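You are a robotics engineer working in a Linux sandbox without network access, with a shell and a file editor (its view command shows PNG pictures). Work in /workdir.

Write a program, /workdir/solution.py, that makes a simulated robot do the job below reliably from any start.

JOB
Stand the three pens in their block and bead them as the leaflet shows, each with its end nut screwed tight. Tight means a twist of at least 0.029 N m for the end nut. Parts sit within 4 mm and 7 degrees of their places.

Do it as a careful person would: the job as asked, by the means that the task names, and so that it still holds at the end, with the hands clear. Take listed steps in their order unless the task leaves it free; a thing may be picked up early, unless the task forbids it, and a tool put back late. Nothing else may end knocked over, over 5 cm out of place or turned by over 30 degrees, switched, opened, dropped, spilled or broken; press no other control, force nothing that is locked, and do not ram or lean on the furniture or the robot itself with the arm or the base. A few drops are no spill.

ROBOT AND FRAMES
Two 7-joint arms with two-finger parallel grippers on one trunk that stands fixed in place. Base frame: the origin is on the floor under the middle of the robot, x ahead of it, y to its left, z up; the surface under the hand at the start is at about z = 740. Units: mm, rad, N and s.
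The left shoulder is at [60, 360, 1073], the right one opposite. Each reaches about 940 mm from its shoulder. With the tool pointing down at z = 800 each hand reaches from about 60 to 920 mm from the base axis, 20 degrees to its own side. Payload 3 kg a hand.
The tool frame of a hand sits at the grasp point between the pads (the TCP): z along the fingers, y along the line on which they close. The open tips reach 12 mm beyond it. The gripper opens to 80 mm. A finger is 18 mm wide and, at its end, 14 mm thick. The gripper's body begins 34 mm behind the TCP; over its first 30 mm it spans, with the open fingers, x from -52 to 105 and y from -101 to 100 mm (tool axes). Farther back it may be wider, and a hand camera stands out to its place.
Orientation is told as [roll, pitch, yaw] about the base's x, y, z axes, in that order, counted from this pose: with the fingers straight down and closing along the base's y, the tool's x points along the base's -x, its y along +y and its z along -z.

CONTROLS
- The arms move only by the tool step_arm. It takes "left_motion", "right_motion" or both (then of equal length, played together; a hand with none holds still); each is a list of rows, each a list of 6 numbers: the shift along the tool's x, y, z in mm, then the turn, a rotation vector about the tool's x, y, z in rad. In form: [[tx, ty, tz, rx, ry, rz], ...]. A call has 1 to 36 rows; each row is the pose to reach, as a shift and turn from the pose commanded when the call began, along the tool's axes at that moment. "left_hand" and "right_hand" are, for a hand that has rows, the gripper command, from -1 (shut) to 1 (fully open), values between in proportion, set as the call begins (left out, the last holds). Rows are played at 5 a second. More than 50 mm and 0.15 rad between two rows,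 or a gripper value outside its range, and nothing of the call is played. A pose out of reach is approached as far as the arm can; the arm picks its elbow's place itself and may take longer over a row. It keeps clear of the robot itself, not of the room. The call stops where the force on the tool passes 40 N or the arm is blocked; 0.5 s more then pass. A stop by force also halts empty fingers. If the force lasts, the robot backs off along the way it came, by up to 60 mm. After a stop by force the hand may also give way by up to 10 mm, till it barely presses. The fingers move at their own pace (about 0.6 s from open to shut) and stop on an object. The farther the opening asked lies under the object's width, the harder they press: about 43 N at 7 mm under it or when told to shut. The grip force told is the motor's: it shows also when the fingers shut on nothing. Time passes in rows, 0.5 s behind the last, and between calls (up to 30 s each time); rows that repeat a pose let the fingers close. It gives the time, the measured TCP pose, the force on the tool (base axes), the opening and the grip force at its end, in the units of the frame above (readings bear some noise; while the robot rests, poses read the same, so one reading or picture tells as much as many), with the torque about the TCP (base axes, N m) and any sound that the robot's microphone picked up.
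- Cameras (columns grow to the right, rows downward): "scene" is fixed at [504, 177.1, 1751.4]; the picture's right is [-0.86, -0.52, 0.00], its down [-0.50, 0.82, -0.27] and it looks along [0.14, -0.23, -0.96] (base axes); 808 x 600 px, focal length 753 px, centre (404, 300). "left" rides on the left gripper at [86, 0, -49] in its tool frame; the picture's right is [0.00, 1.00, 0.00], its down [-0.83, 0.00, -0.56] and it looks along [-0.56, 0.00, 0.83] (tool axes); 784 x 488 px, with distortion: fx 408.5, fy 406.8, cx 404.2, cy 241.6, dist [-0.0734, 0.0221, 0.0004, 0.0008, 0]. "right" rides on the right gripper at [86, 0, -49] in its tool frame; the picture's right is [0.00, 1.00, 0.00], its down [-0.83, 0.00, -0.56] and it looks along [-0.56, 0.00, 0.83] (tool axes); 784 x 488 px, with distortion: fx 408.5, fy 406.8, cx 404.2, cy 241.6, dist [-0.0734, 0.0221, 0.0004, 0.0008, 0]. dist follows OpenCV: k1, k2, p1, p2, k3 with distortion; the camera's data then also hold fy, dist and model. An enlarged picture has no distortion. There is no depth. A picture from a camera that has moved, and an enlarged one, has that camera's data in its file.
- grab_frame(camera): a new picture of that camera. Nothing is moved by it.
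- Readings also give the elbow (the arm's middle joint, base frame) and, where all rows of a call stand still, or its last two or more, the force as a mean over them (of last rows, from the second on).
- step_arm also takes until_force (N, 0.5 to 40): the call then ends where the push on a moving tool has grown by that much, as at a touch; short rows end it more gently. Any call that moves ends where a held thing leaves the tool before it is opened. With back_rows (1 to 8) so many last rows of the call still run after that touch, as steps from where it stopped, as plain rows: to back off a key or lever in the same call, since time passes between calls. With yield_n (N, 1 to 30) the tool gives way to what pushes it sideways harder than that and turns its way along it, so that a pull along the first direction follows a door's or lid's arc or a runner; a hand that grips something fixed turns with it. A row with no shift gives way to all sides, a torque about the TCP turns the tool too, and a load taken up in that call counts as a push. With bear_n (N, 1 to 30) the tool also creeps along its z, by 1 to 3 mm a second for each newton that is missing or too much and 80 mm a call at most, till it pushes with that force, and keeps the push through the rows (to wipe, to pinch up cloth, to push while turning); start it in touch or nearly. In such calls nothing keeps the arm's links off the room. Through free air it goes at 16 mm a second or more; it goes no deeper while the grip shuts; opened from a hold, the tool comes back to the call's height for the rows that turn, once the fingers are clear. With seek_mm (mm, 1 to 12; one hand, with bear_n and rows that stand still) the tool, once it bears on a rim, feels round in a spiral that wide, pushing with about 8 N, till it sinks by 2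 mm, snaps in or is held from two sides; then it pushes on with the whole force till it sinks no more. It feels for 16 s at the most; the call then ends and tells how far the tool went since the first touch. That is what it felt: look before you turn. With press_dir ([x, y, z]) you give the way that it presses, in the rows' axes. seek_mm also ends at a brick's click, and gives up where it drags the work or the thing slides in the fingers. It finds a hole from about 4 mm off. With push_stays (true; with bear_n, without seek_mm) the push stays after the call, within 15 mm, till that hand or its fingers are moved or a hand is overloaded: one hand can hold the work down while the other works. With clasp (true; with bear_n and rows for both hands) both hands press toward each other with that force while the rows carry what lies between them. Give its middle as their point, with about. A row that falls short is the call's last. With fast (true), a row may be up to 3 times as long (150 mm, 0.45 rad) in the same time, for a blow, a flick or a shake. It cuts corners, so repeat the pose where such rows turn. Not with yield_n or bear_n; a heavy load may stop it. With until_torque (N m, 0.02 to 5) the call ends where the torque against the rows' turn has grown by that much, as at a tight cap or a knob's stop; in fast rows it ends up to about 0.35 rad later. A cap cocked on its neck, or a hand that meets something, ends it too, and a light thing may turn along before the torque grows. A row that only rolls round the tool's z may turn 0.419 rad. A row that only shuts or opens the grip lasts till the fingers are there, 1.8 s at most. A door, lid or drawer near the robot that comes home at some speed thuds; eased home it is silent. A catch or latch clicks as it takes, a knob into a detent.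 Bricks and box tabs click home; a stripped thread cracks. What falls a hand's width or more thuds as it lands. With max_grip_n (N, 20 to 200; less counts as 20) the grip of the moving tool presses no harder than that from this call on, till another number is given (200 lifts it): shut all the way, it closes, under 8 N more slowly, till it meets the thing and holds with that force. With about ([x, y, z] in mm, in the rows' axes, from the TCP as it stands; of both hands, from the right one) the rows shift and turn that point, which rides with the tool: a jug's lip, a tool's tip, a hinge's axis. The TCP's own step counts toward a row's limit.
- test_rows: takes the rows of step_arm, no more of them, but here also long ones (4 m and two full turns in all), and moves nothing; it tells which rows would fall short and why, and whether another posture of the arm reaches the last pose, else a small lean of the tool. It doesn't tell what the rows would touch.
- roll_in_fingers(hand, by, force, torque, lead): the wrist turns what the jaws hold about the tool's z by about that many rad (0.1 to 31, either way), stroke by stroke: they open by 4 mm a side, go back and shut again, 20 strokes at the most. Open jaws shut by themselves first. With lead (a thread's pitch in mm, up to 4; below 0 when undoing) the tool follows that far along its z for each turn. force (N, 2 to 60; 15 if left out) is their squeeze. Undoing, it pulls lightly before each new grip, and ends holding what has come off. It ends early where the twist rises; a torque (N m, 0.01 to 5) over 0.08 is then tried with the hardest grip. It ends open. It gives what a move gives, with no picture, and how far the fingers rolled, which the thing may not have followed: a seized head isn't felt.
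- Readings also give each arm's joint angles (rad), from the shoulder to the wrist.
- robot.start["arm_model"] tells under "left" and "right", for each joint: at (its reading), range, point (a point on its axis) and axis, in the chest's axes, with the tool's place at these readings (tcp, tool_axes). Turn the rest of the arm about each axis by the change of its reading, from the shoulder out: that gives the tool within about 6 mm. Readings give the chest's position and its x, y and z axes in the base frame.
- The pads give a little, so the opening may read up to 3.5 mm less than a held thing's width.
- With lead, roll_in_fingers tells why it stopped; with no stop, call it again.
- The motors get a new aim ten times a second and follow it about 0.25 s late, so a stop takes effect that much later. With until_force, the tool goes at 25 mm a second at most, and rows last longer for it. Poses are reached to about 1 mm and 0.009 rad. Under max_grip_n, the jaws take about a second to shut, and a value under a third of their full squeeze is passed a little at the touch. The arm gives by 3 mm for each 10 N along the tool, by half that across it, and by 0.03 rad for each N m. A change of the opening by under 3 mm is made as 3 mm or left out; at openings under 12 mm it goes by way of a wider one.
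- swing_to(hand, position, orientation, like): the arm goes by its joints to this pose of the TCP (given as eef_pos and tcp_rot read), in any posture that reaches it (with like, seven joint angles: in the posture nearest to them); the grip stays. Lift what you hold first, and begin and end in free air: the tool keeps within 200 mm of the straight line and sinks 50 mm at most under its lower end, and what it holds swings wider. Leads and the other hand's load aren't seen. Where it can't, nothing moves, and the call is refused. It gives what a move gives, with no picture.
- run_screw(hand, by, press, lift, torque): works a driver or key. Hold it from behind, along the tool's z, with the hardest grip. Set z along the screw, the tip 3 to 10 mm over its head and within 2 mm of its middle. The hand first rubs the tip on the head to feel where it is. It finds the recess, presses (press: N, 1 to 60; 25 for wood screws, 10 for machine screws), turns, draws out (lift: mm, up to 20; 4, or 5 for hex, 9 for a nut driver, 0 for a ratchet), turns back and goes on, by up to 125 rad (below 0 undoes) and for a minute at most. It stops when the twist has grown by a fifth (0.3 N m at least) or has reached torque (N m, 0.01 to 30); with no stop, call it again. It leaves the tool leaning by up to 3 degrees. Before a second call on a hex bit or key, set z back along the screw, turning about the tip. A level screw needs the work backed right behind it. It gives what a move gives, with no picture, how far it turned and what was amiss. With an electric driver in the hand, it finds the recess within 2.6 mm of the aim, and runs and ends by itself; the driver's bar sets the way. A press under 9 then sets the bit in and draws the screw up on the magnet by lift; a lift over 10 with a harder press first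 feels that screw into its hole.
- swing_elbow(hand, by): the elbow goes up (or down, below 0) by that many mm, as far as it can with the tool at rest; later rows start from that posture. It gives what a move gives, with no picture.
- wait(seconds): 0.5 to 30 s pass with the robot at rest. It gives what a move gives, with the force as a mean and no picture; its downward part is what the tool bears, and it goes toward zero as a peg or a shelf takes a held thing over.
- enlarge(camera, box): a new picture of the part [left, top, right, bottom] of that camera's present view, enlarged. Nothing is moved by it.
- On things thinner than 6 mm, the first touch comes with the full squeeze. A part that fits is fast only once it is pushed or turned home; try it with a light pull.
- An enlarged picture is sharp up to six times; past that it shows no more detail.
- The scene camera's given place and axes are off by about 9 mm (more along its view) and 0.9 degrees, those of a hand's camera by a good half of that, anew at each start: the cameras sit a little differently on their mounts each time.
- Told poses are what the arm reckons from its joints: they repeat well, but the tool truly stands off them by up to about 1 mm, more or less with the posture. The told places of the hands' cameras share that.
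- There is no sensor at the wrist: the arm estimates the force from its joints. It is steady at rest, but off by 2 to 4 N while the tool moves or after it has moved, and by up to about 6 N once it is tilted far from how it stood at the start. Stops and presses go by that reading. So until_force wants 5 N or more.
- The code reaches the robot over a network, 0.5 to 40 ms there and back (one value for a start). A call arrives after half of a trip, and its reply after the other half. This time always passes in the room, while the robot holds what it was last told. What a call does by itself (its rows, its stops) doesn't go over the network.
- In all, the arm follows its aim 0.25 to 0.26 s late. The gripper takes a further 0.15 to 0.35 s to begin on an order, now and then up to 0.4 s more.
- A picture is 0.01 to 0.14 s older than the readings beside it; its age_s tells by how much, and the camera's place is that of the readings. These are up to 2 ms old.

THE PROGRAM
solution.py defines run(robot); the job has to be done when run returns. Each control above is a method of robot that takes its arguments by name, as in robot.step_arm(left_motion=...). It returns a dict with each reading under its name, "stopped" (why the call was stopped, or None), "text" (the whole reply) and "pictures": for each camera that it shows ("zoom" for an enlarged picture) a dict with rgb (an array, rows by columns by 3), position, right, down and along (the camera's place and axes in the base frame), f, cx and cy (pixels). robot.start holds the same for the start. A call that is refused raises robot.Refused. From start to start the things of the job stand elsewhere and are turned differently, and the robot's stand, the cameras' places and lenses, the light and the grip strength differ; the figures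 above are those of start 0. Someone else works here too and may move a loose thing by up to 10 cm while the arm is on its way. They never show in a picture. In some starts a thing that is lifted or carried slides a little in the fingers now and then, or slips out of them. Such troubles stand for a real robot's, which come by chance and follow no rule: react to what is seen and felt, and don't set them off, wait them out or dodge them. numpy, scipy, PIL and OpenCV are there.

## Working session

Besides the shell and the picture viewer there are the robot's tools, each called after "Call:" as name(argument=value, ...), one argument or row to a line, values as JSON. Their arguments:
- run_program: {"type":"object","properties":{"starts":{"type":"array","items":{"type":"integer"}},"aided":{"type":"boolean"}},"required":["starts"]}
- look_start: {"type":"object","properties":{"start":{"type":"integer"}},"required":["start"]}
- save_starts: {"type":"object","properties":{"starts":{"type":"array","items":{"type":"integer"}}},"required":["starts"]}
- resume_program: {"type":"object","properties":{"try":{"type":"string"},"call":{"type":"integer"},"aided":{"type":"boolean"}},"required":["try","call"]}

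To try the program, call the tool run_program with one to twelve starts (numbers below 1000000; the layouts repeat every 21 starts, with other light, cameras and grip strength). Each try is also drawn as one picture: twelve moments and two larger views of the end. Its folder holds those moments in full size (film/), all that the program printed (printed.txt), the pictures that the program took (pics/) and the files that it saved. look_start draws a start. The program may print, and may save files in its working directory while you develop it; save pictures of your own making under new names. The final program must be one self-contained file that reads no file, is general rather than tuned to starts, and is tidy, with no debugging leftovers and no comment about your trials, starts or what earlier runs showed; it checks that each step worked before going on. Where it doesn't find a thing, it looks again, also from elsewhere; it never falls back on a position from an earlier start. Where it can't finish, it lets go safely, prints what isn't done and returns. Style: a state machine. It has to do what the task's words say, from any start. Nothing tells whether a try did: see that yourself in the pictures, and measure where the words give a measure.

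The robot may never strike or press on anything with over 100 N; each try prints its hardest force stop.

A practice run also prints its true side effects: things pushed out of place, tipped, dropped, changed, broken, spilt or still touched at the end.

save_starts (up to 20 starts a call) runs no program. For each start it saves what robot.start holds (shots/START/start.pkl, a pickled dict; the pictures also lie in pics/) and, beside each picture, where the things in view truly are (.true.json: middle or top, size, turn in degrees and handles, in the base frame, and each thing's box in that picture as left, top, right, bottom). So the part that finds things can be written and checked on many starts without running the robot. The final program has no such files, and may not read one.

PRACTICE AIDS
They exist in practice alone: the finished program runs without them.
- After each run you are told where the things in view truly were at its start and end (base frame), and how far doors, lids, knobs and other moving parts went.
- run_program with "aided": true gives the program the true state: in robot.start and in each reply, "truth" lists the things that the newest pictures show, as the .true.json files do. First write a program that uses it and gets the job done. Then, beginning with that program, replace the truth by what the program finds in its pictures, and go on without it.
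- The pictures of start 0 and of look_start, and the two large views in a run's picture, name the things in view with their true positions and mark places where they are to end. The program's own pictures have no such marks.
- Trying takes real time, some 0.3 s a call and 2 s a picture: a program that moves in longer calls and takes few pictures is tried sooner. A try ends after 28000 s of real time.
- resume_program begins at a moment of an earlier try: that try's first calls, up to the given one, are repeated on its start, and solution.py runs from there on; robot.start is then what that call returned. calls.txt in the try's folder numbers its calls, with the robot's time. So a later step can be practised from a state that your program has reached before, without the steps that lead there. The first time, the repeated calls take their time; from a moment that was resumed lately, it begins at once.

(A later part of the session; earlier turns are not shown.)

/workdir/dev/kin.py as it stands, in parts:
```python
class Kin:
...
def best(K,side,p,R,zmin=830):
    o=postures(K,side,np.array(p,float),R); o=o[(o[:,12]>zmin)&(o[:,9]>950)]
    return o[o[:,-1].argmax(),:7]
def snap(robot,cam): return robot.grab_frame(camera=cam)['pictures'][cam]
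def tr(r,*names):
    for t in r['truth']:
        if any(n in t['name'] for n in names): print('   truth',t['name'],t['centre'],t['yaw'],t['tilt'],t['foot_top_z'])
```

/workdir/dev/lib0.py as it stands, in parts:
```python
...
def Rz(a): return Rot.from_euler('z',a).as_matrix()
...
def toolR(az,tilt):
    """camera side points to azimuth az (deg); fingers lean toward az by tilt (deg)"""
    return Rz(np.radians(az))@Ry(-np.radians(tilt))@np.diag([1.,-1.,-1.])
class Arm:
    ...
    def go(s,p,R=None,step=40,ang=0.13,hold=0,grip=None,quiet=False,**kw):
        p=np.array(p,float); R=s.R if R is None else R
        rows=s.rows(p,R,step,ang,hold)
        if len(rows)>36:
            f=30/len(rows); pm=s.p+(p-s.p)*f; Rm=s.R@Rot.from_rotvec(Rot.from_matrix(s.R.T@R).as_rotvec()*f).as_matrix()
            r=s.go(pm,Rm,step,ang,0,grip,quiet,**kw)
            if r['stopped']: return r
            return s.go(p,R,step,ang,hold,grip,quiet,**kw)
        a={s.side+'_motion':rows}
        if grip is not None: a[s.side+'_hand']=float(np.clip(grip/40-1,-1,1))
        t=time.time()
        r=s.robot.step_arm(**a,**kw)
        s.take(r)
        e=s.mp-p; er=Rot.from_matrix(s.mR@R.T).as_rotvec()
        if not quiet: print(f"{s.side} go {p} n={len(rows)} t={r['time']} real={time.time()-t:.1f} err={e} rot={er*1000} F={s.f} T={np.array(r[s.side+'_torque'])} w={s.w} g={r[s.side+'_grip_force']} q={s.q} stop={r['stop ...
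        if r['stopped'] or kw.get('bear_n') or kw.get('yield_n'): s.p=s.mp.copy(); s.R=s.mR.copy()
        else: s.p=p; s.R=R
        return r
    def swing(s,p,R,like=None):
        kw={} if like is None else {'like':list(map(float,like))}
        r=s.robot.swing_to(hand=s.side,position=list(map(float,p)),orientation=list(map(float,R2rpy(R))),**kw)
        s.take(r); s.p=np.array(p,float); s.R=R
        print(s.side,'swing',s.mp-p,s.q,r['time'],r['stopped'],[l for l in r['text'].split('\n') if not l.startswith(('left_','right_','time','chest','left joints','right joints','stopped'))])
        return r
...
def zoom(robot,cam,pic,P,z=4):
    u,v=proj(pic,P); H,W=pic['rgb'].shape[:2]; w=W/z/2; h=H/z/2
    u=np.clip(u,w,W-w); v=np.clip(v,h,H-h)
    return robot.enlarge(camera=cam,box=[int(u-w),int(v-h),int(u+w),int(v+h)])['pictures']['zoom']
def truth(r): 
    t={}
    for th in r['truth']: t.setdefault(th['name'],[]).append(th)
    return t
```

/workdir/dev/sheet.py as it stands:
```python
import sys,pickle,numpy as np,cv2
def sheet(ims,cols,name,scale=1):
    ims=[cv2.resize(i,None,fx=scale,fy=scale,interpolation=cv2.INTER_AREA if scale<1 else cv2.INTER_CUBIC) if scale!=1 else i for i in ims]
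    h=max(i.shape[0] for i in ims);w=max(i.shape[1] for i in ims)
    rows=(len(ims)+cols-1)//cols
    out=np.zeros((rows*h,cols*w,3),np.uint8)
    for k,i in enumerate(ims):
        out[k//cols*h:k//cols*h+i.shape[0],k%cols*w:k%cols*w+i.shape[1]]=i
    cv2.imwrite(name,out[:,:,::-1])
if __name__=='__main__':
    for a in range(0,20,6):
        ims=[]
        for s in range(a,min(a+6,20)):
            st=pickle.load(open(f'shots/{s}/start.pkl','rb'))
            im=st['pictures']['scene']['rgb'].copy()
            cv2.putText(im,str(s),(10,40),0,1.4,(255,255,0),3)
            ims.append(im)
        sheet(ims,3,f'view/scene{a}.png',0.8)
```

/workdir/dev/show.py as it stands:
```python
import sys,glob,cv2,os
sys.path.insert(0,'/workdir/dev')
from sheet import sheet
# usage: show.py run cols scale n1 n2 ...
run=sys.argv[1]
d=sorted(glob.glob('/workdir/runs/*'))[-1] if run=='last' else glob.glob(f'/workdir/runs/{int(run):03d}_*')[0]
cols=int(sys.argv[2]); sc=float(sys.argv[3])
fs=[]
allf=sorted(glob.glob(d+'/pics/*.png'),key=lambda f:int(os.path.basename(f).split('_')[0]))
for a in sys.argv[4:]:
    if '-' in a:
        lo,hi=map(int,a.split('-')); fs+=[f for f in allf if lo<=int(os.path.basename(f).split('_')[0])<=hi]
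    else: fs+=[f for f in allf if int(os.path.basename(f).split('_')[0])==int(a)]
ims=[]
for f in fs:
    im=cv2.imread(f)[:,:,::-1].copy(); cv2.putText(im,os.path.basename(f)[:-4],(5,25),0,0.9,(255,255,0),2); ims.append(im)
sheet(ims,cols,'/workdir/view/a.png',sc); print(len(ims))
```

```bash
cd /workdir; d=$(ls -d runs/* | tail -1); head -12 $d/printed.txt | cut -c1-330; python3 dev/show.py last 3 0.8 1-99
```

```text
left go [700.06 350.61 864.  ] n=13 t=3.3 real=1.9 err=[0.04 0.59 0.3 ] rot=[ 3.  -0.  -0.2] F=[ 0.8 -0.6  0.6] T=[ 0.28 -0.2   0.11] w=30.2 g=0.0 q=[-0.11  0.55  0.13  1.86 -0.1   0.74 -1.49] stop=None []
left go [700.06 350.61 804.  ] n=12 t=6.2 real=1.6 err=[ 0.54  0.69 -0.1 ] rot=[-1.6  -3.95 -3.16] F=[0.2 1.  1.9] T=[-0.05 -0.2   0.18] w=30.2 g=0.1 q=[-0.33  0.82  0.4   1.58 -0.31  1.07 -2.88] stop=None []
left go [700.06 350.61 764.  ] n=5 t=8.3 real=1.3 err=[-0.26 -0.11  0.6 ] rot=[-1.59 -3.95  0.84] F=[0.5 1.4 1.7] T=[ 0.03 -0.19 -0.06] w=30.2 g=0.0 q=[-0.31  0.9   0.38  1.56 -0.33  1.01 -2.86] stop=None []
left go [700.06 350.61 764.  ] n=4 t=10.0 real=1.8 err=[-0.16  0.49 -0.2 ] rot=[ 1.73  2.36 -0.19] F=[-1.   1.1  1.6] T=[ 0.26 -0.3   0.  ] w=9.9 g=33.0 q=[-0.31  0.9   0.38  1.55 -0.33  1.02 -2.86] stop=None []
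left go [700.06 350.61 794.  ] n=4 t=11.4 real=1.6 err=[-0.06  0.89 -0.4 ] rot=[1.73 2.36 0.81] F=[1.2 1.3 0. ] T=[ 0.05 -0.15  0.05] w=9.9 g=33.2 q=[-0.32  0.84  0.4   1.57 -0.32  1.06 -2.87] stop=None []
left go [640.06 350.61 994.  ] n=6 t=13.1 real=2.2 err=[-0.26  0.19  0.3 ] rot=[1.73 2.36 0.81] F=[ 0.2  0.5 -1.1] T=[ 0.2  -0.2   0.14] w=9.9 g=32.9 q=[-0.46  0.36  0.52  1.8  -0.14  1.29 -2.93] stop=None []
left swing [-0.07  0.38 -0.07] [ 0.94  0.47 -0.55  1.91 -1.83  0.68 -0.72] 17.2 None []
left go [735.37 128.32 851.87] n=5 t=18.7 real=1.7 err=[ 0.23 -0.12  0.53] rot=[ 0.07 -3.17 -0.34] F=[-1.4 -0.8  0.1] T=[-0.02  0.06  0.25] w=9.9 g=33.3 q=[ 0.9   0.81 -0.49  1.8  -1.92  0.72 -0.4 ] stop=None []
   truth pen block [740.0, 60.0, 763.0] -90.0 0 [740.0, 786.0]
   truth pink pen [740.0, 130.0, 866.0] -81.0 2 [792.0, 940.0]
left go [735.37 128.32 833.87] n=11 t=21.5 real=2.6 err=[-0.47 -0.02 -0.07] rot=[ 0.93 -1.79  1.49] F=[-2.1 -1.1  0.1] T=[ 0.09 -0.1   0.23] w=9.9 g=33.0 q=[ 0.89  0.85 -0.48  1.78 -1.92  0.73 -0.38] stop=None []
left go [735.37 128.32 825.87] n=6 t=23.2 real=2.1 err=[-0.77 -0.42  3.93] rot=[ 0.76 -5.05  1.66] F=[-4.2  0.3  7.6] T=[0.19 0.1  0.22] w=9.9 g=33.1 q=[ 0.89  0.86 -0.48  1.78 -1.92  0.73 -0.37] stop=None []
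10
```

View /workdir/view/a.png

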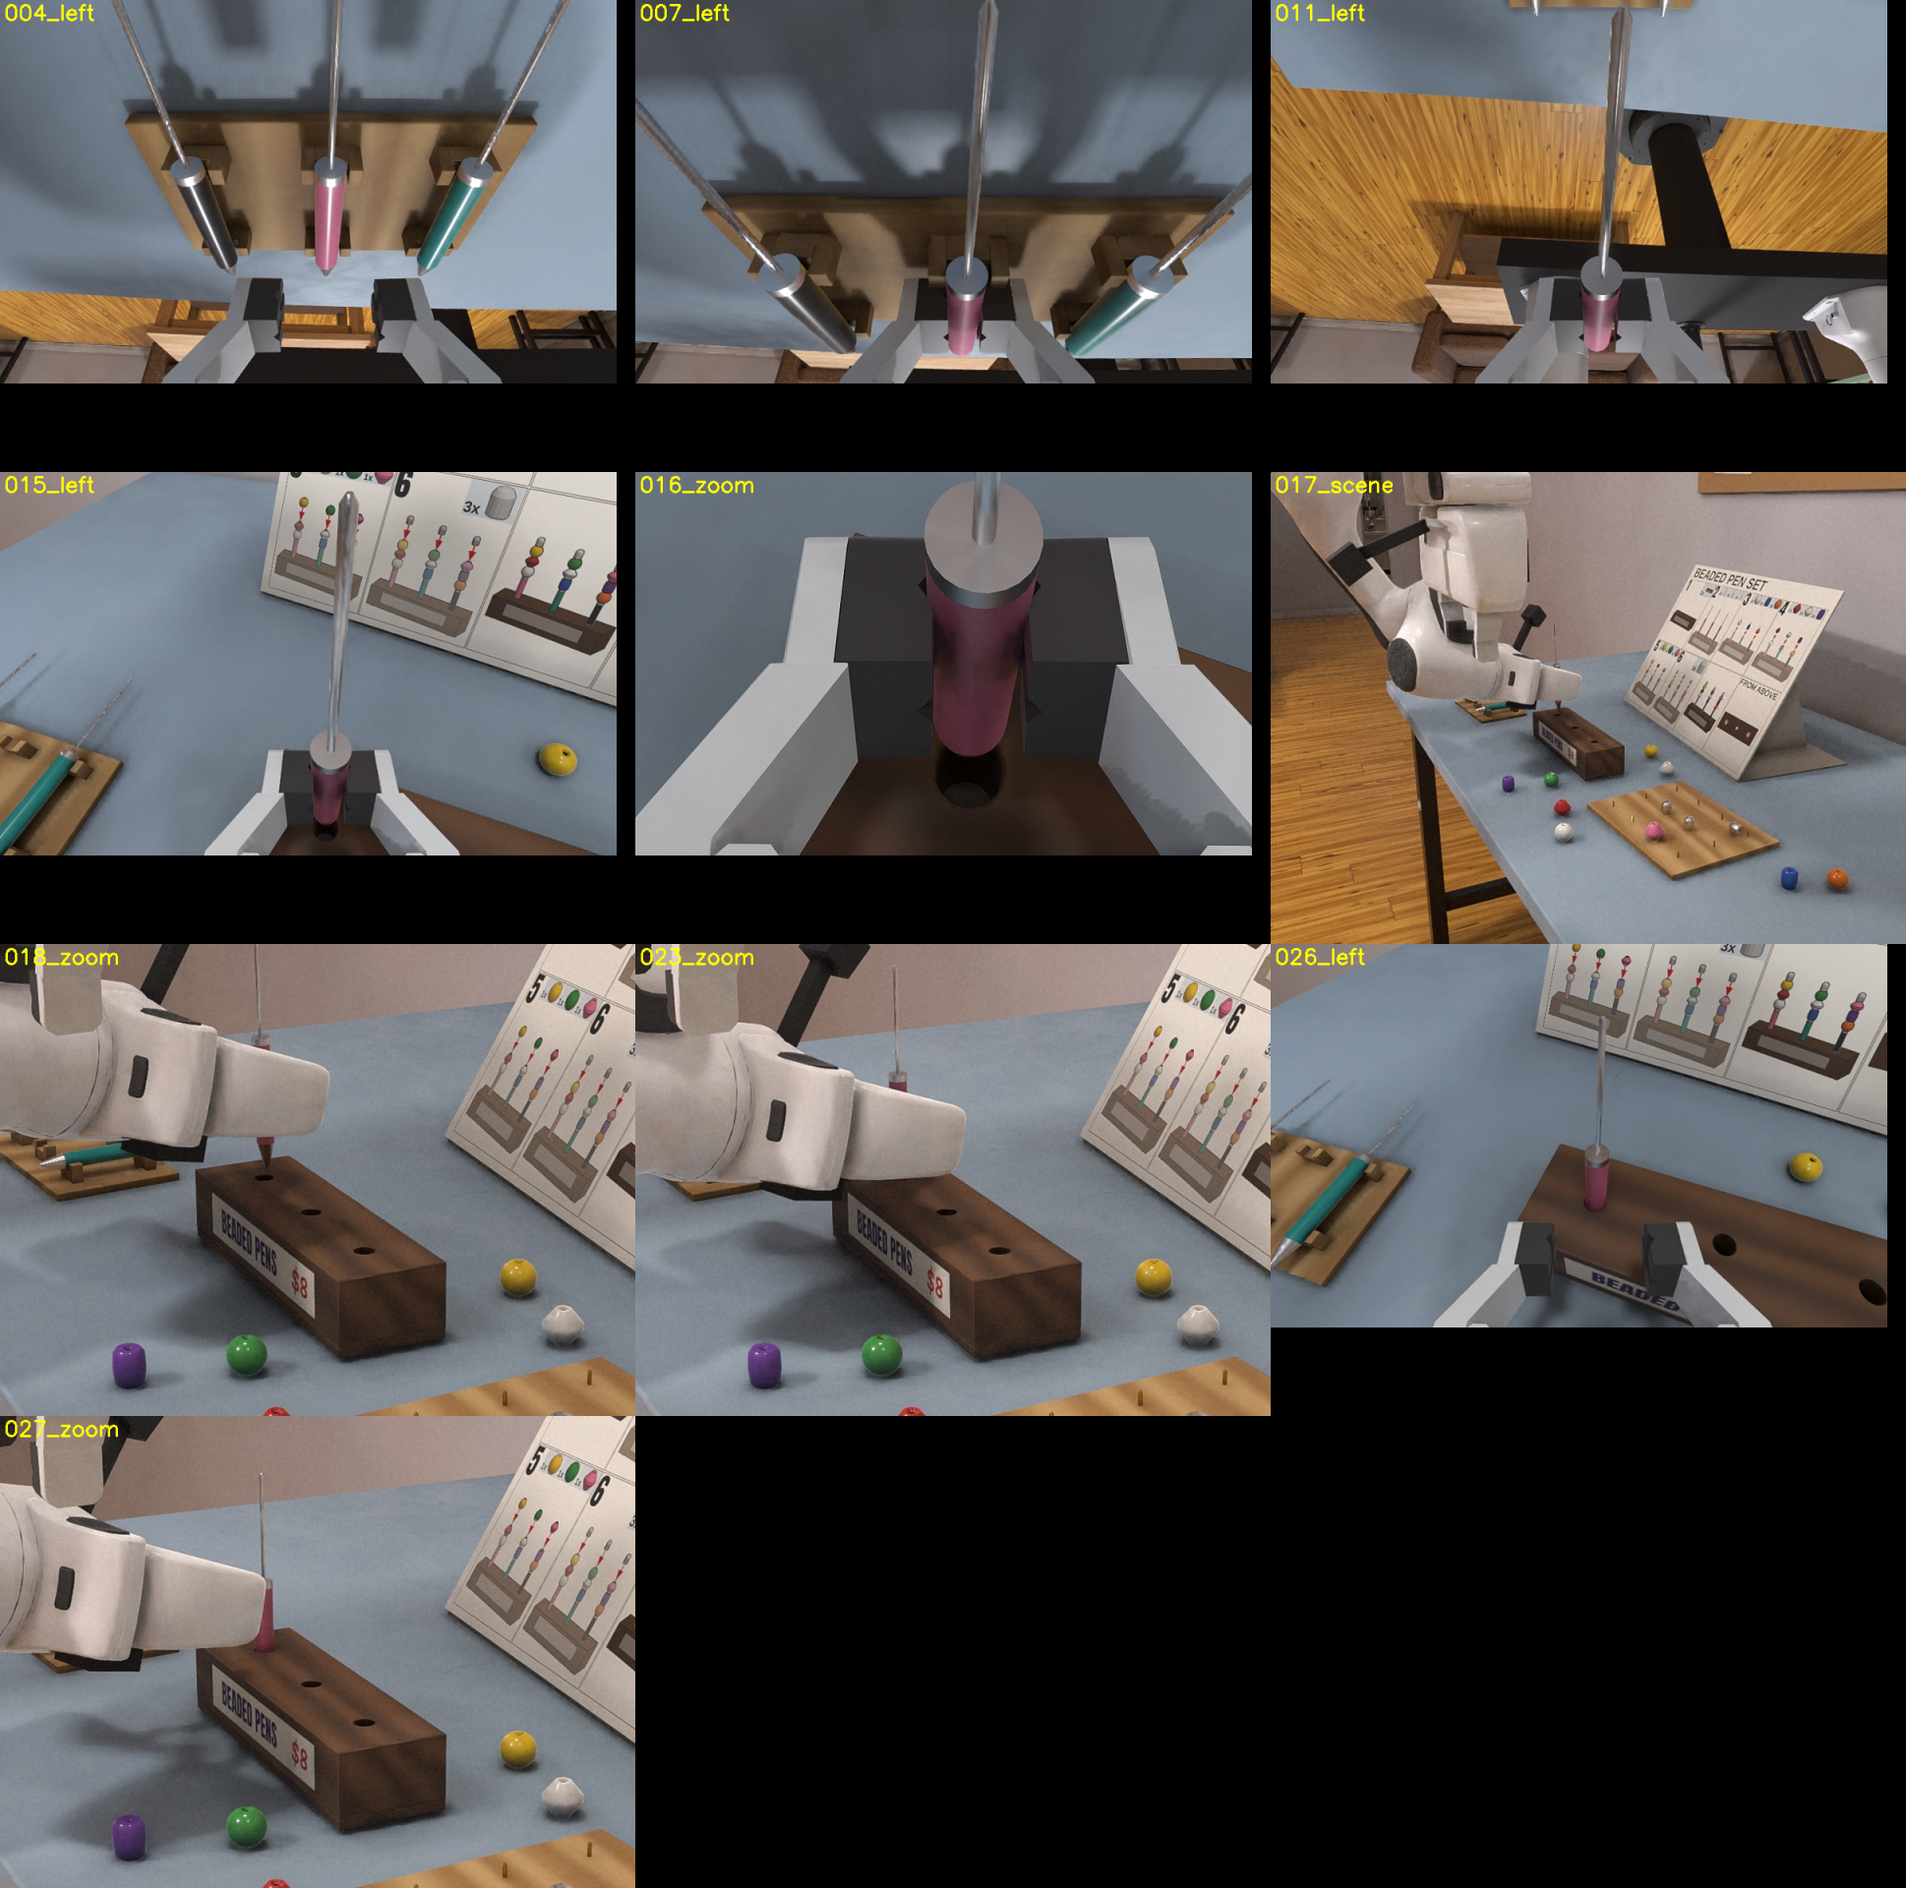

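```bash
cd /workdir; cat > dev/e3.py <<'E'
def run(robot):
    L=Arm(robot,'left'); Rr=Arm(robot,'right'); K=Kin(robot.start,'left')
    T=truth(robot.start)
    t=T['pink pen'][0]; az=t['yaw']+90; ax=Rz(np.radians(az))[:,0]
    g=np.array(t['centre'])-ax*16; g[2]=764
    a=15; Q=dict(quiet=True)
    L.go(g+[0,0,100],toolR(90,0),grip=30,**Q)
    L.go(g+[0,0,40],toolR(az,-a),**Q)
    L.go(g,step=10,until_force=6,**Q)
    L.go(L.p,grip=0,hold=3,**Q)
    tip=L.mR.T@(np.array(t['centre'])-ax*74-L.mp); tip[1]=0
    L.go(g+[0,0,30],step=10,**Q); L.go(g+[-60,0,230],**Q)
    hole=np.array([740,60,786.]); R=toolR(-90,90-a)
    p=hole-R@tip
    L.swing(p+[0,0,170],R,best(K,'left',p,R))
    L.go(p+[0,0,8],**Q); L.go(p+[0,0,-11],step=4,until_force=8)
    L.go(L.p,grip=30,hold=3,**Q)
    L.go(L.p-R[:,2]*70+[0,0,40],step=20,**Q)
    r=robot.grab_frame(camera='left'); tr(r,'pink pen','block')
    pen=np.array(truth(r)['pink pen'][0]['centre']); top=pen+[0,0,74]
    for name in ('green round bead','red diamond bead','purple barrel bead'):
        b=np.array(T[name][0]['centre'],float); R=toolR(180,0)
        Rr.go(b+[0,0,60],R,grip=36,**Q)
        Rr.go(b+[0,0,3.5],step=15,**Q)
        Rr.go(Rr.p,grip=0,hold=4,max_grip_n=20)
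        off=b-Rr.mp; off[1]=0
        Rr.go(b+[0,0,190],**Q)
        p=top-off+[0,0,10]
        Rr.go(p+[0,0,20],**Q); Rr.go(p+[0,0,6])
        pic=snap(robot,'right'); zoom(robot,'right',pic,top+[0,0,8],4)
        pic=snap(robot,'left'); r=robot.grab_frame(camera='left'); zoom(robot,'left',pic,top+[0,0,8],4); tr(r,name,'pink pen')
        Rr.go(p+[0,0,-28],step=3,until_force=6)
        pic=snap(robot,'right'); zoom(robot,'right',pic,top+[0,0,-8],4)
        Rr.go(Rr.p,grip=36,hold=3)
        Rr.go(Rr.p+[0,0,50],**Q); 
        r=robot.grab_frame(camera='left'); tr(r,name,'pink pen')
        Rr.go(Rr.p+[-60,-60,0],**Q)
    b=np.array(T['end nut'][1]['centre'],float); print(b)
    Rr.go(b+[0,0,170],R,grip=30,**Q)
    Rr.go(b+[0,0,50],R,**Q); pic=snap(robot,'right'); zoom(robot,'right',pic,b,5)
    Rr.go(b+[0,0,6],step=15,**Q)
    Rr.go(Rr.p,grip=0,hold=4,max_grip_n=20)
    off=b-Rr.mp; off[1]=0
    Rr.go(b+[0,0,30],step=8); Rr.go(b+[0,0,190],**Q)
    p=top-off+[0,0,8]
    Rr.go(p+[0,0,20],**Q); Rr.go(p+[0,0,5])
    pic=snap(robot,'right'); zoom(robot,'right',pic,top+[0,0,8],5)
    pic=snap(robot,'left'); zoom(robot,'left',pic,top+[0,0,8],5)
E
cat dev/lib0.py dev/kin.py dev/e3.py > solution.py
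```

```text
(no output)
```

Call:
run_program(
  starts=[2],
  aided=true,
)

```text
start 2: the program crashed; ended at 13 s after 7 calls; force stops 0; side effects: bp pink pen is still touched; picture: runs/007_start2/film.png
truly, at the start (base frame, mm): pen block middle [740.0, 60.0, 763.0], turned -90.0 degrees; pink pen middle [716.0, 352.0, 759.0], turned -85.0 degrees; white round bead middle [616.0, -182.0, 750.0], turned -64.0 degrees; red diamond bead middle [640.0, -121.0, 750.0], turned -36.0 degrees; yellow round bead middle [842.0, -4.0, 750.0], turned -24.0 degrees; teal pen middle [720.0, 301.0, 759.0], turned -85.0 degrees; blue barrel bead middle [787.0, -376.0, 750.0], turned -138.0 degrees; white diamond bead middle [827.0, -75.0, 750.0], turned 94.0 degrees; green round bead middle [660.0, -35.0, 750.0], turned 77.0 degrees; black pen middle [712.0, 401.0, 759.0], turned -85.0 degrees; orange round bead middle [832.0, -399.0, 750.0], turned 154.0 degrees; purple barrel bead middle [601.0, -21.0, 750.0], turned -171.0 degrees; pink diamond bead middle [706.0, -240.0, 758.0], turned -88.0 degrees; end nut middle [756.0, -238.0, 756.0], turned -88.0 degrees; end nut middle [754.0, -190.0, 756.0], turned -88.0 degrees; end nut middle [800.0, -270.0, 754.0], turned -89.0 degrees
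truly, at the end (base frame, mm): pen block middle [740.0, 60.0, 763.0], turned -90.0 degrees; pink pen middle [655.0, 352.0, 989.0], turned -85.0 degrees; white round bead middle [616.0, -182.0, 750.0], turned -64.0 degrees; red diamond bead middle [640.0, -121.0, 750.0], turned -36.0 degrees; yellow round bead middle [842.0, -4.0, 750.0], turned -24.0 degrees; teal pen middle [720.0, 303.0, 759.0], turned -85.0 degrees; blue barrel bead middle [787.0, -376.0, 750.0], turned -138.0 degrees; white diamond bead middle [827.0, -75.0, 750.0], turned 94.0 degrees; green round bead middle [660.0, -35.0, 750.0], turned 77.0 degrees; black pen middle [711.0, 403.0, 759.0], turned -85.0 degrees; orange round bead middle [832.0, -399.0, 750.0], turned 154.0 degrees; purple barrel bead middle [601.0, -21.0, 750.0], turned -171.0 degrees; pink diamond bead middle [706.0, -240.0, 758.0], turned -88.0 degrees; end nut middle [756.0, -238.0, 756.0], turned -88.0 degrees; end nut middle [754.0, -190.0, 756.0], turned -88.0 degrees; end nut middle [800.0, -270.0, 754.0], turned -89.0 degrees
Traceback (most recent call last):
  File "solution.py", line 154, in run
    L.swing(p+[0,0,170],R,best(K,'left',p,R))
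    ~~~~~~~^^^^^^^^^^^^^^^^^^^^^^^^^^^^^^^^^^
  File "solution.py", line 46, in swing
    r=s.robot.swing_to(hand=s.side,position=list(map(float,p)),orientation=list(map(float,R2rpy(R))),**kw)
Refused: it found no way there; nothing moved
```

```bash
cd /workdir; d=$(ls -d runs/* | tail -1); cat $d/printed.txt | cut -c1-230 | head -24; ls $d/pics | grep zoom.png | tr '\n' ' '; python3 dev/show.py last 4 0.55 $(ls $d/pics | grep zoom.png | cut -c1-3)
```

```text
Traceback (most recent call last):
  File "solution.py", line 154, in run
    L.swing(p+[0,0,170],R,best(K,'left',p,R))
    ~~~~~~~^^^^^^^^^^^^^^^^^^^^^^^^^^^^^^^^^^
  File "solution.py", line 46, in swing
    r=s.robot.swing_to(hand=s.side,position=list(map(float,p)),orientation=list(map(float,R2rpy(R))),**kw)
Refused: it found no way there; nothing movedTraceback (most recent call last):
  File "/workdir/dev/show.py", line 17, in <module>
    sheet(ims,cols,'/workdir/view/a.png',sc); print(len(ims))
    ~~~~~^^^^^^^^^^^^^^^^^^^^^^^^^^^^^^^^^^^
  File "/workdir/dev/sheet.py", line 4, in sheet
    h=max(i.shape[0] for i in ims);w=max(i.shape[1] for i in ims)
ValueError: max() iterable argument is empty
```

View /workdir/view/a.png

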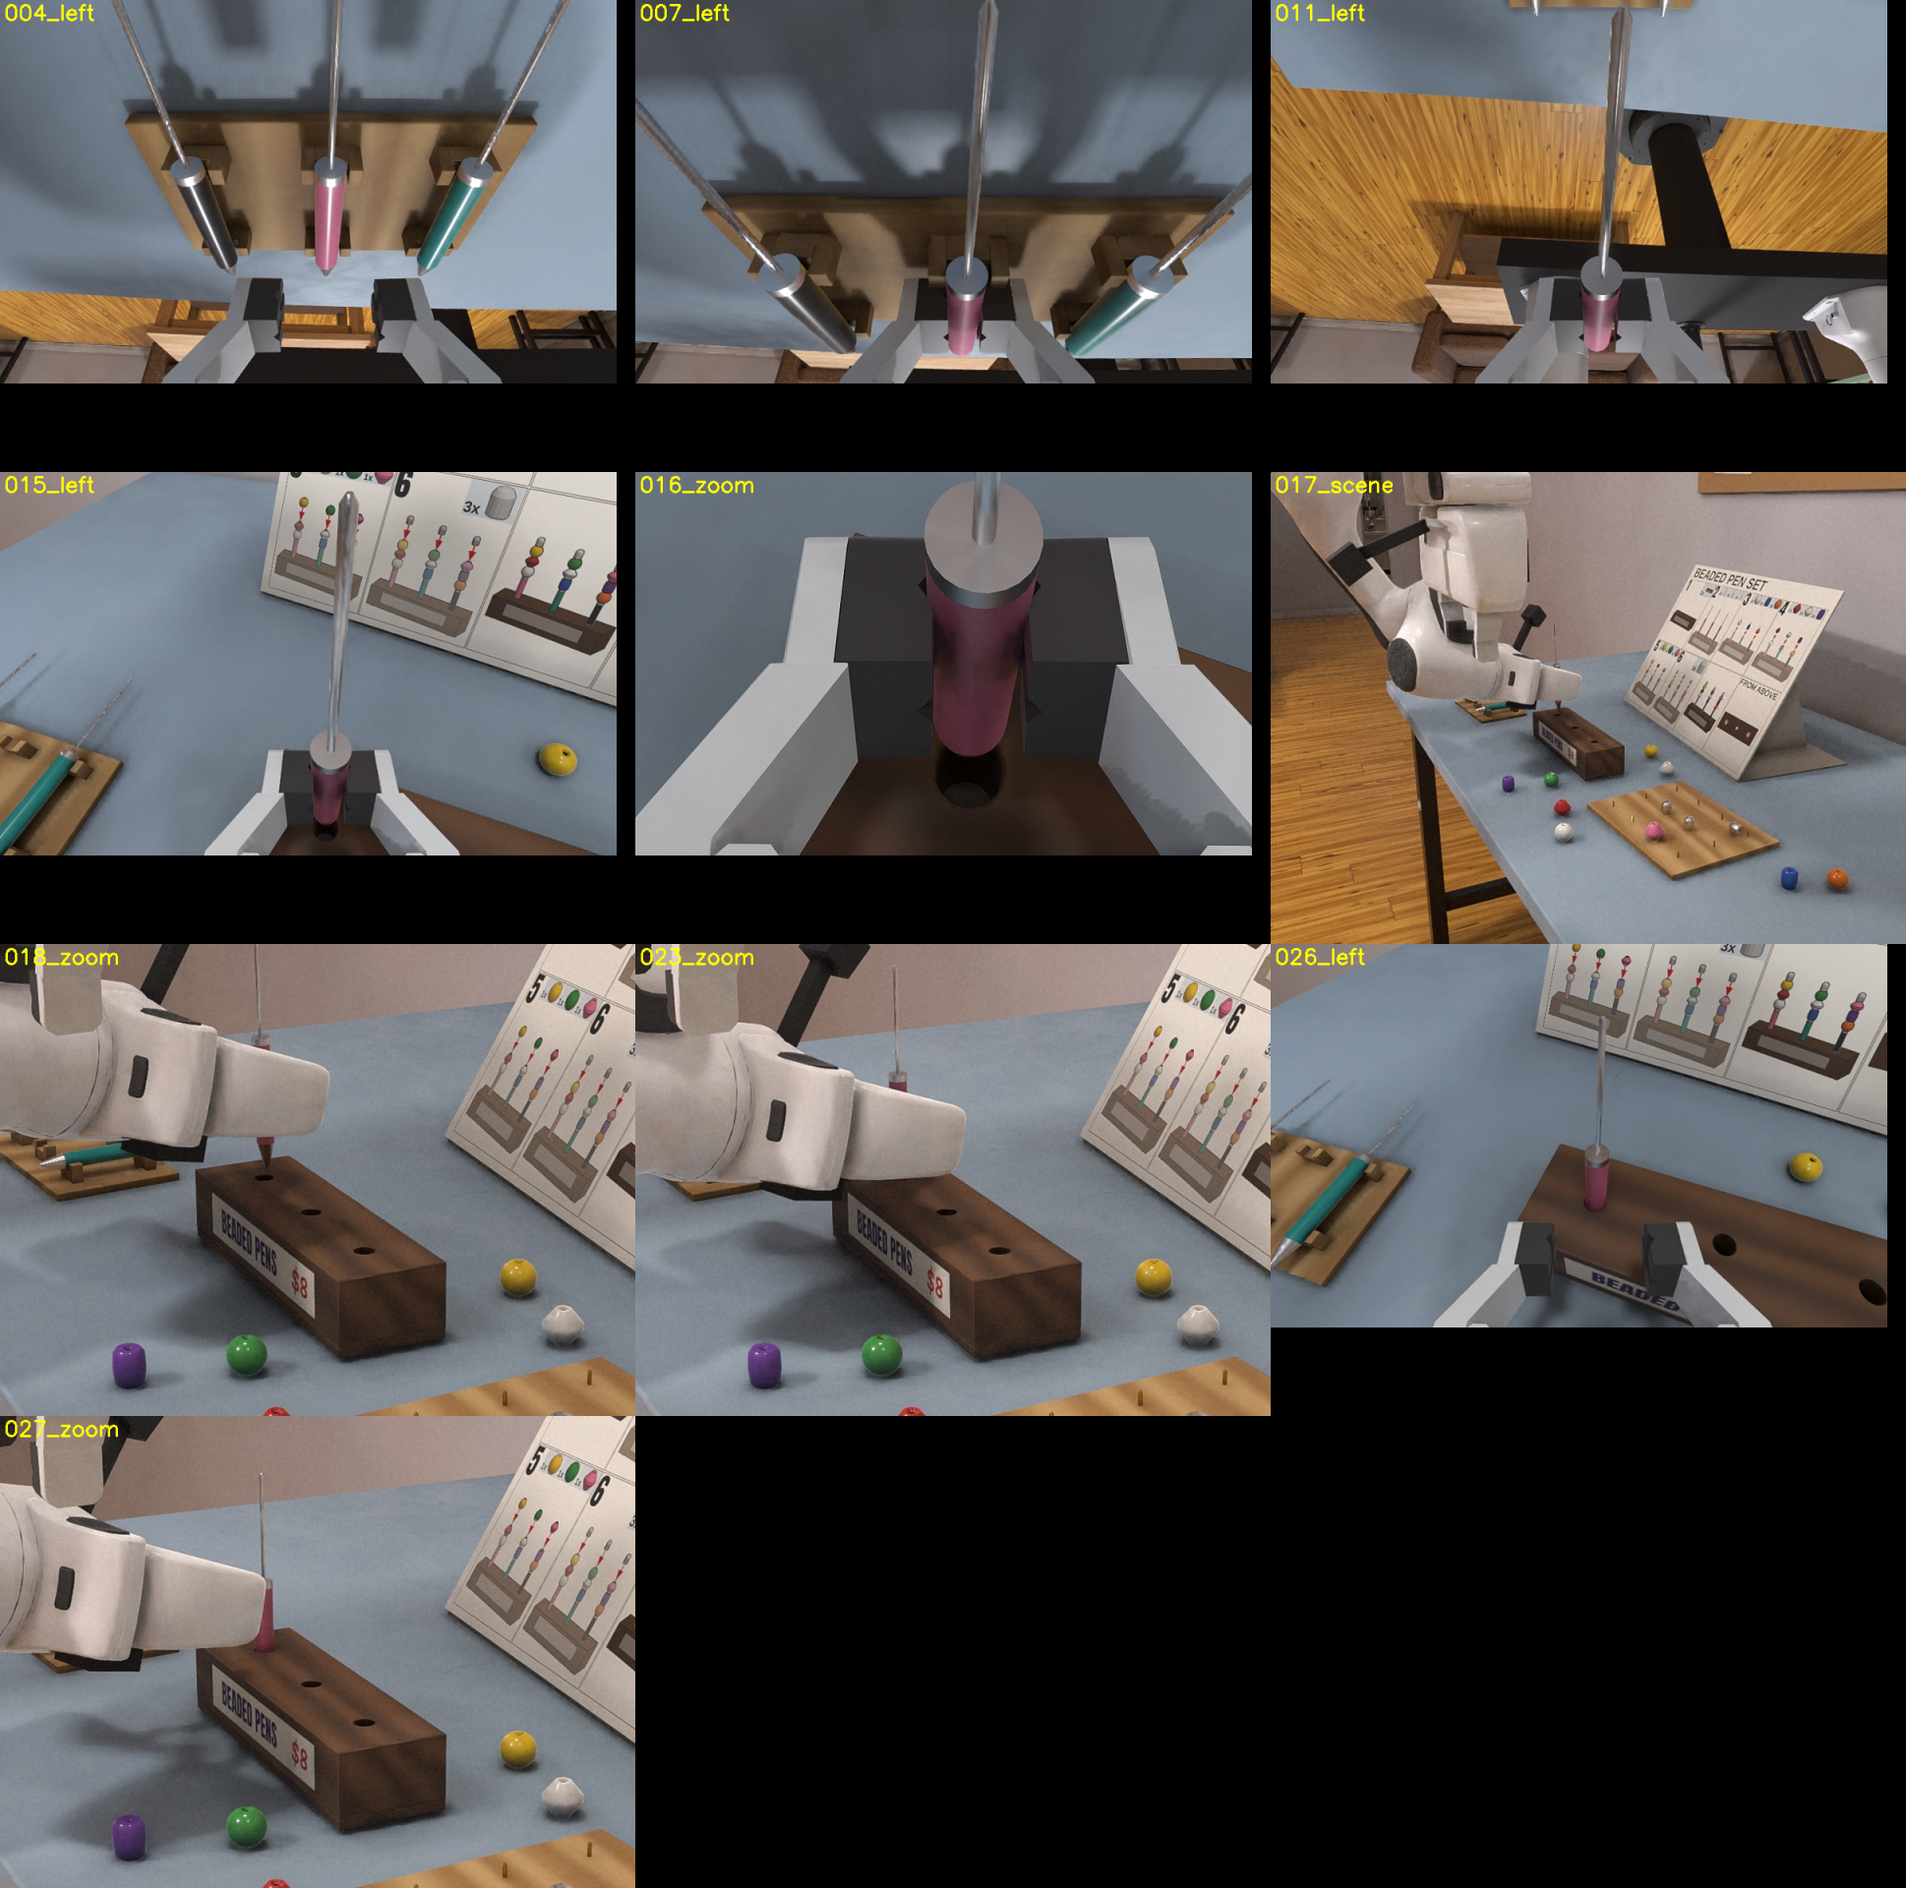

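```bash
cd /workdir; sed -i 's/R=toolR(-90,90-a)/R=toolR(5,90-a)/; s/L.go(L.p-R\[:,2\]\*70+\[0,0,40\],step=20,\*\*Q)/L.go(L.p-R[:,2]*40,step=20,**Q); L.go(np.array([640,330,1000.]),**Q); L.swing(np.array([700,330,1000.]),toolR(90,0)); L.go([740,220,890],toolR(90,10),**Q)/' dev/e3.py; cat dev/lib0.py dev/kin.py dev/e3.py > solution.py
```

```text
(no output)
```

Call:
run_program(
  starts=[2],
  aided=true,
)

```text
start 2: the program ran to its end; ended at 98 s after 83 calls; force stops 0; side effects: none; picture: runs/008_start2/film.png
truly, at the start (base frame, mm): pen block middle [740.0, 60.0, 763.0], turned -90.0 degrees; pink pen middle [716.0, 352.0, 759.0], turned -85.0 degrees; white round bead middle [616.0, -182.0, 750.0], turned -64.0 degrees; red diamond bead middle [640.0, -121.0, 750.0], turned -36.0 degrees; yellow round bead middle [842.0, -4.0, 750.0], turned -24.0 degrees; teal pen middle [720.0, 301.0, 759.0], turned -85.0 degrees; blue barrel bead middle [787.0, -376.0, 750.0], turned -138.0 degrees; white diamond bead middle [827.0, -75.0, 750.0], turned 94.0 degrees; green round bead middle [660.0, -35.0, 750.0], turned 77.0 degrees; black pen middle [712.0, 401.0, 759.0], turned -85.0 degrees; orange round bead middle [832.0, -399.0, 750.0], turned 154.0 degrees; purple barrel bead middle [601.0, -21.0, 750.0], turned -171.0 degrees; pink diamond bead middle [706.0, -240.0, 758.0], turned -88.0 degrees; end nut middle [756.0, -238.0, 756.0], turned -88.0 degrees; end nut middle [754.0, -190.0, 756.0], turned -88.0 degrees; end nut middle [800.0, -270.0, 754.0], turned -89.0 degrees
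truly, at the end (base frame, mm): pen block middle [740.0, 60.0, 763.0], turned -90.0 degrees; pink pen middle [740.0, 60.0, 822.0], turned -95.0 degrees; white round bead middle [616.0, -182.0, 750.0], turned -64.0 degrees; red diamond bead middle [651.0, -134.0, 750.0], turned 106.0 degrees; yellow round bead middle [842.0, -4.0, 750.0], turned -24.0 degrees; teal pen middle [720.0, 303.0, 759.0], turned -85.0 degrees; blue barrel bead middle [787.0, -376.0, 750.0], turned -138.0 degrees; white diamond bead middle [827.0, -75.0, 750.0], turned 94.0 degrees; green round bead middle [727.0, 44.0, 796.0], turned 77.0 degrees; black pen middle [711.0, 403.0, 759.0], turned -85.0 degrees; orange round bead middle [832.0, -399.0, 750.0], turned 154.0 degrees; purple barrel bead middle [606.0, -27.0, 750.0], turned -174.0 degrees; pink diamond bead middle [707.0, -240.0, 758.0], turned -88.0 degrees; end nut middle [757.0, -238.0, 756.0], turned -88.0 degrees; end nut middle [756.0, -190.0, 756.0], turned -87.0 degrees; end nut middle [800.0, -270.0, 754.0], turned -178.0 degrees
-3.] F=[ 0.2 -0.5 -0.2] T=[0.11 0.07 0.22] w=0.0 g=4.9 q=[ 0.45  0.89  0.16  1.1  -0.14  1.15  0.62] stop=None []
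   truth pink pen [740.0, 60.0, 822.0] -95.0 0 [748.0, 896.0]
   truth red diamond bead [651.0, -134.0, 750.0] 106.0 128 [733.0, 767.0]
right go [727.   60.  883.2] n=12 t=63.7 real=1.8 err=[-13.2 -15.6   1.8] rot=[-2.  2. -3.] F=[ 0.2 -0.7  1. ] T=[0.08 0.12 0.29] w=0.0 g=4.8 q=[ 0.46  0.93  0.16  1.12 -0.14  1.1   0.62] stop=None []
right go [727.   60.  883.2] n=4 t=65.5 real=0.9 err=[-13.2 -15.6   1.9] rot=[ 0.  2. -3.] F=[ 0.2 -0.7  0.8] T=[0.07 0.12 0.27] w=36.0 g=0.0 q=[ 0.46  0.93  0.16  1.12 -0.14  1.1   0.62] stop=None []
   truth pink pen [740.0, 60.0, 822.0] -95.0 0 [748.0, 896.0]
   truth red diamond bead [651.0, -134.0, 750.0] 106.0 128 [733.0, 767.0]
right go [601.  -21.  753.5] n=5 t=74.6 real=2.9 err=[-9.5 -9.3 18.8] rot=[ 14.05 -25.97   4.18] F=[-3.4  3.4 30.9] T=[ 0.24 -0.38  0.1 ] w=0.7 g=4.1 q=[ 0.39  0.7   0.16  1.91 -0.21  0.52  0.69] stop=None []
right go [730.5  60.  934.3] n=1 t=78.1 real=0.6 err=[-12.3 -15.8   1.7] rot=[-0. -3.  0.] F=[ 0.3 -0.4  0.1] T=[0.08 0.2  0.26] w=0.0 g=0.0 q=[ 0.44  0.89  0.18  1.06 -0.15  1.19  0.61] stop=None []
   truth pink pen [740.0, 60.0, 822.0] -95.0 0 [748.0, 896.0]
   truth purple barrel bead [606.0, -27.0, 750.0] -174.0 0 [740.0, 760.0]
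right go [730.5  60.  900.3] n=12 t=81.1 real=1.6 err=[-12.8 -15.6   1.1] rot=[-0. -3.  0.] F=[-0.5 -0.2  1.1] T=[-0.04  0.07  0.27] w=0.0 g=0.1 q=[ 0.44  0.93  0.18  1.09 -0.16  1.13  0.62] stop=None []
right go [730.5  60.  900.3] n=4 t=82.9 real=0.9 err=[-12.8 -15.6   1.1] rot=[-0. -3.  0.] F=[-0.5 -0.2  1. ] T=[-0.04  0.07  0.28] w=36.0 g=0.1 q=[ 0.44  0.93  0.18  1.09 -0.16  1.13  0.62] stop=None []
   truth pink pen [740.0, 60.0, 822.0] -95.0 0 [748.0, 896.0]
   truth purple barrel bead [606.0, -27.0, 750.0] -174.0 0 [740.0, 760.0]
[ 754. -190.  756.]
right go [ 754. -190.  762.] n=5 t=93.1 real=1.4 err=[-13.4 -15.2   1.8] rot=[ 0. -3.  2.] F=[-0.9  0.3 -1.5] T=[ 0.04 -0.05  0.19] w=0.0 g=25.8 q=[ 0.12  0.89  0.12  1.54 -0.14  0.71  0.3 ] stop=None []
right go [ 754. -190.  786.] n=3 t=94.2 real=0.7 err=[-13.6 -15.4   2.1] rot=[ 0. -3.  2.] F=[ 0.5 -0.2 -0.8] T=[0.17 0.13 0.18] w=0.0 g=26.0 q=[ 0.12  0.84  0.12  1.57 -0.14  0.74  0.3 ] stop=None []
right go [726.6  60.  916.8] n=1 t=98.1 real=0.5 err=[-12.6 -15.2   2. ] rot=[-0. -3.  0.] F=[0.2 0.2 0.9] T=[0.02 0.05 0.17] w=0.0 g=25.8 q=[ 0.45  0.89  0.17  1.11 -0.15  1.15  0.62] stop=None []
```

```bash
cd /workdir; d=$(ls -d runs/* | tail -1); cat $d/printed.txt | cut -c1-130 | head -24; ls $d/pics | grep zoom.png | tr '\n' ' '; python3 dev/show.py last 4 0.5 $(ls $d/pics | grep zoom.png | cut -c1-3)
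```

```text
left swing [-0.41  0.06  0.02] [ 1.29  0.7  -0.98  1.78 -2.    0.3  -0.42] 17.2 None []
left go [734.71  59.54 833.48] n=5 t=20.3 real=1.4 err=[ 0.09 -0.54 -0.58] rot=[-1.1  -2.11  0.5 ] F=[-1.6 -0.8  0.1] T=[ 0.02 -0.
left swing [ 0.6 -0.4  0.5] [-0.95  0.77  1.25  1.75 -0.78  1.22 -1.06] 31.1 None []
   truth pen block [740.0, 60.0, 763.0] -90.0 0 [740.0, 786.0]
   truth pink pen [740.0, 60.0, 822.0] -95.0 0 [748.0, 896.0]
right go [660.  -35.  753.5] n=5 t=39.3 real=1.9 err=[-0.1  0.  -0.4] rot=[-2.  2. -2.] F=[-0.3  0.4  0.1] T=[-0.14  0.04  0.28] w
right go [739.9  60.  915.1] n=1 t=42.9 real=0.9 err=[-12.8 -16.2   2.3] rot=[ 0.  2. -3.] F=[ 0.3 -0.7 -0.4] T=[0.07 0.1  0.16] w
   truth pink pen [740.0, 60.0, 822.0] -95.0 0 [748.0, 896.0]
   truth green round bead [727.0, 44.0, 914.0] 77.0 0 [904.0, 924.0]
right go [739.9  60.  881.1] n=12 t=45.9 real=2.6 err=[-12.8 -16.1   1.6] rot=[-2.  2. -3.] F=[ 0.   0.2 -1.1] T=[0.01 0.09 0.14] 
right go [739.9  60.  881.1] n=4 t=47.5 real=1.2 err=[-12.8 -16.1   1.6] rot=[-2.  2. -3.] F=[ 0.   0.2 -1.2] T=[0.   0.08 0.14] w
   truth pink pen [740.0, 60.0, 822.0] -95.0 0 [748.0, 896.0]
   truth green round bead [727.0, 44.0, 796.0] 77.0 0 [786.0, 806.0]
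right go [ 640.  -121.   753.5] n=5 t=56.8 real=1.6 err=[-13.  -16.    1.7] rot=[-2.  2. -2.] F=[ 1.8  0.3 -0.7] T=[-0.01  0.27  0
right go [727.   60.  917.2] n=1 t=60.7 real=0.6 err=[-13.  -15.8   1.9] rot=[ 0.  2. -3.] F=[ 0.2 -0.5 -0.2] T=[0.11 0.07 0.22] w
   truth pink pen [740.0, 60.0, 822.0] -95.0 0 [748.0, 896.0]
   truth red diamond bead [651.0, -134.0, 750.0] 106.0 128 [733.0, 767.0]
right go [727.   60.  883.2] n=12 t=63.7 real=1.8 err=[-13.2 -15.6   1.8] rot=[-2.  2. -3.] F=[ 0.2 -0.7  1. ] T=[0.08 0.12 0.29] 
right go [727.   60.  883.2] n=4 t=65.5 real=0.9 err=[-13.2 -15.6   1.9] rot=[ 0.  2. -3.] F=[ 0.2 -0.7  0.8] T=[0.07 0.12 0.27] w
   truth pink pen [740.0, 60.0, 822.0] -95.0 0 [748.0, 896.0]
   truth red diamond bead [651.0, -134.0, 750.0] 106.0 128 [733.0, 767.0]
right go [601.  -21.  753.5] n=5 t=74.6 real=2.9 err=[-9.5 -9.3 18.8] rot=[ 14.05 -25.97   4.18] F=[-3.4  3.4 30.9] T=[ 0.24 -0.38
right go [730.5  60.  934.3] n=1 t=78.1 real=0.6 err=[-12.3 -15.8   1.7] rot=[-0. -3.  0.] F=[ 0.3 -0.4  0.1] T=[0.08 0.2  0.26] w
   truth pink pen [740.0, 60.0, 822.0] -95.0 0 [748.0, 896.0]
030_zoom.png 033_zoom.png 036_zoom.png 051_zoom.png 054_zoom.png 057_zoom.png 072_zoom.png 075_zoom.png 078_zoom.png 088_zoom.png 097_zoom.png 099_zoom.png 12
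```

```bash
cd /workdir; python3 - <<'E'
s=open('dev/lib0.py').read()
s=s.replace("if not quiet: print(","off=np.linalg.norm(e)>2 or np.linalg.norm(er)>0.015\n        if not quiet or off: print(")
s=s.replace("if r['stopped'] or kw.get('bear_n')","if off or r['stopped'] or kw.get('bear_n')")
s=s.replace(" real={time.time()-t:.1f}","").replace(" q={s.q} stop"," stop")
open('dev/lib0.py','w').write(s)
s=open('dev/e3.py').read()
s=s.replace("L.go([740,220,890],toolR(90,10),**Q)","L.go([740,300,890],toolR(90,10),**Q)")
s=s.replace("Rr.go(p+[0,0,20],**Q); Rr.go(p+[0,0,6])","Rr.go(p+[0,0,20],**Q); Rr.go(p+[0,0,6]); Rr.go(Rr.p+p+[0,0,6]-Rr.mp)")
s=s.replace("Rr.go(p+[0,0,-28],step=3","Rr.go(Rr.p+[0,0,-34],step=3")
s=s.replace("Rr.go(p+[0,0,20],**Q); Rr.go(p+[0,0,5])","Rr.go(p+[0,0,20],**Q); Rr.go(p+[0,0,5]); Rr.go(Rr.p+p+[0,0,5]-Rr.mp)")
open('dev/e3.py','w').write(s)
E
cat dev/lib0.py dev/kin.py dev/e3.py > solution.py
```

```text
(no output)
```

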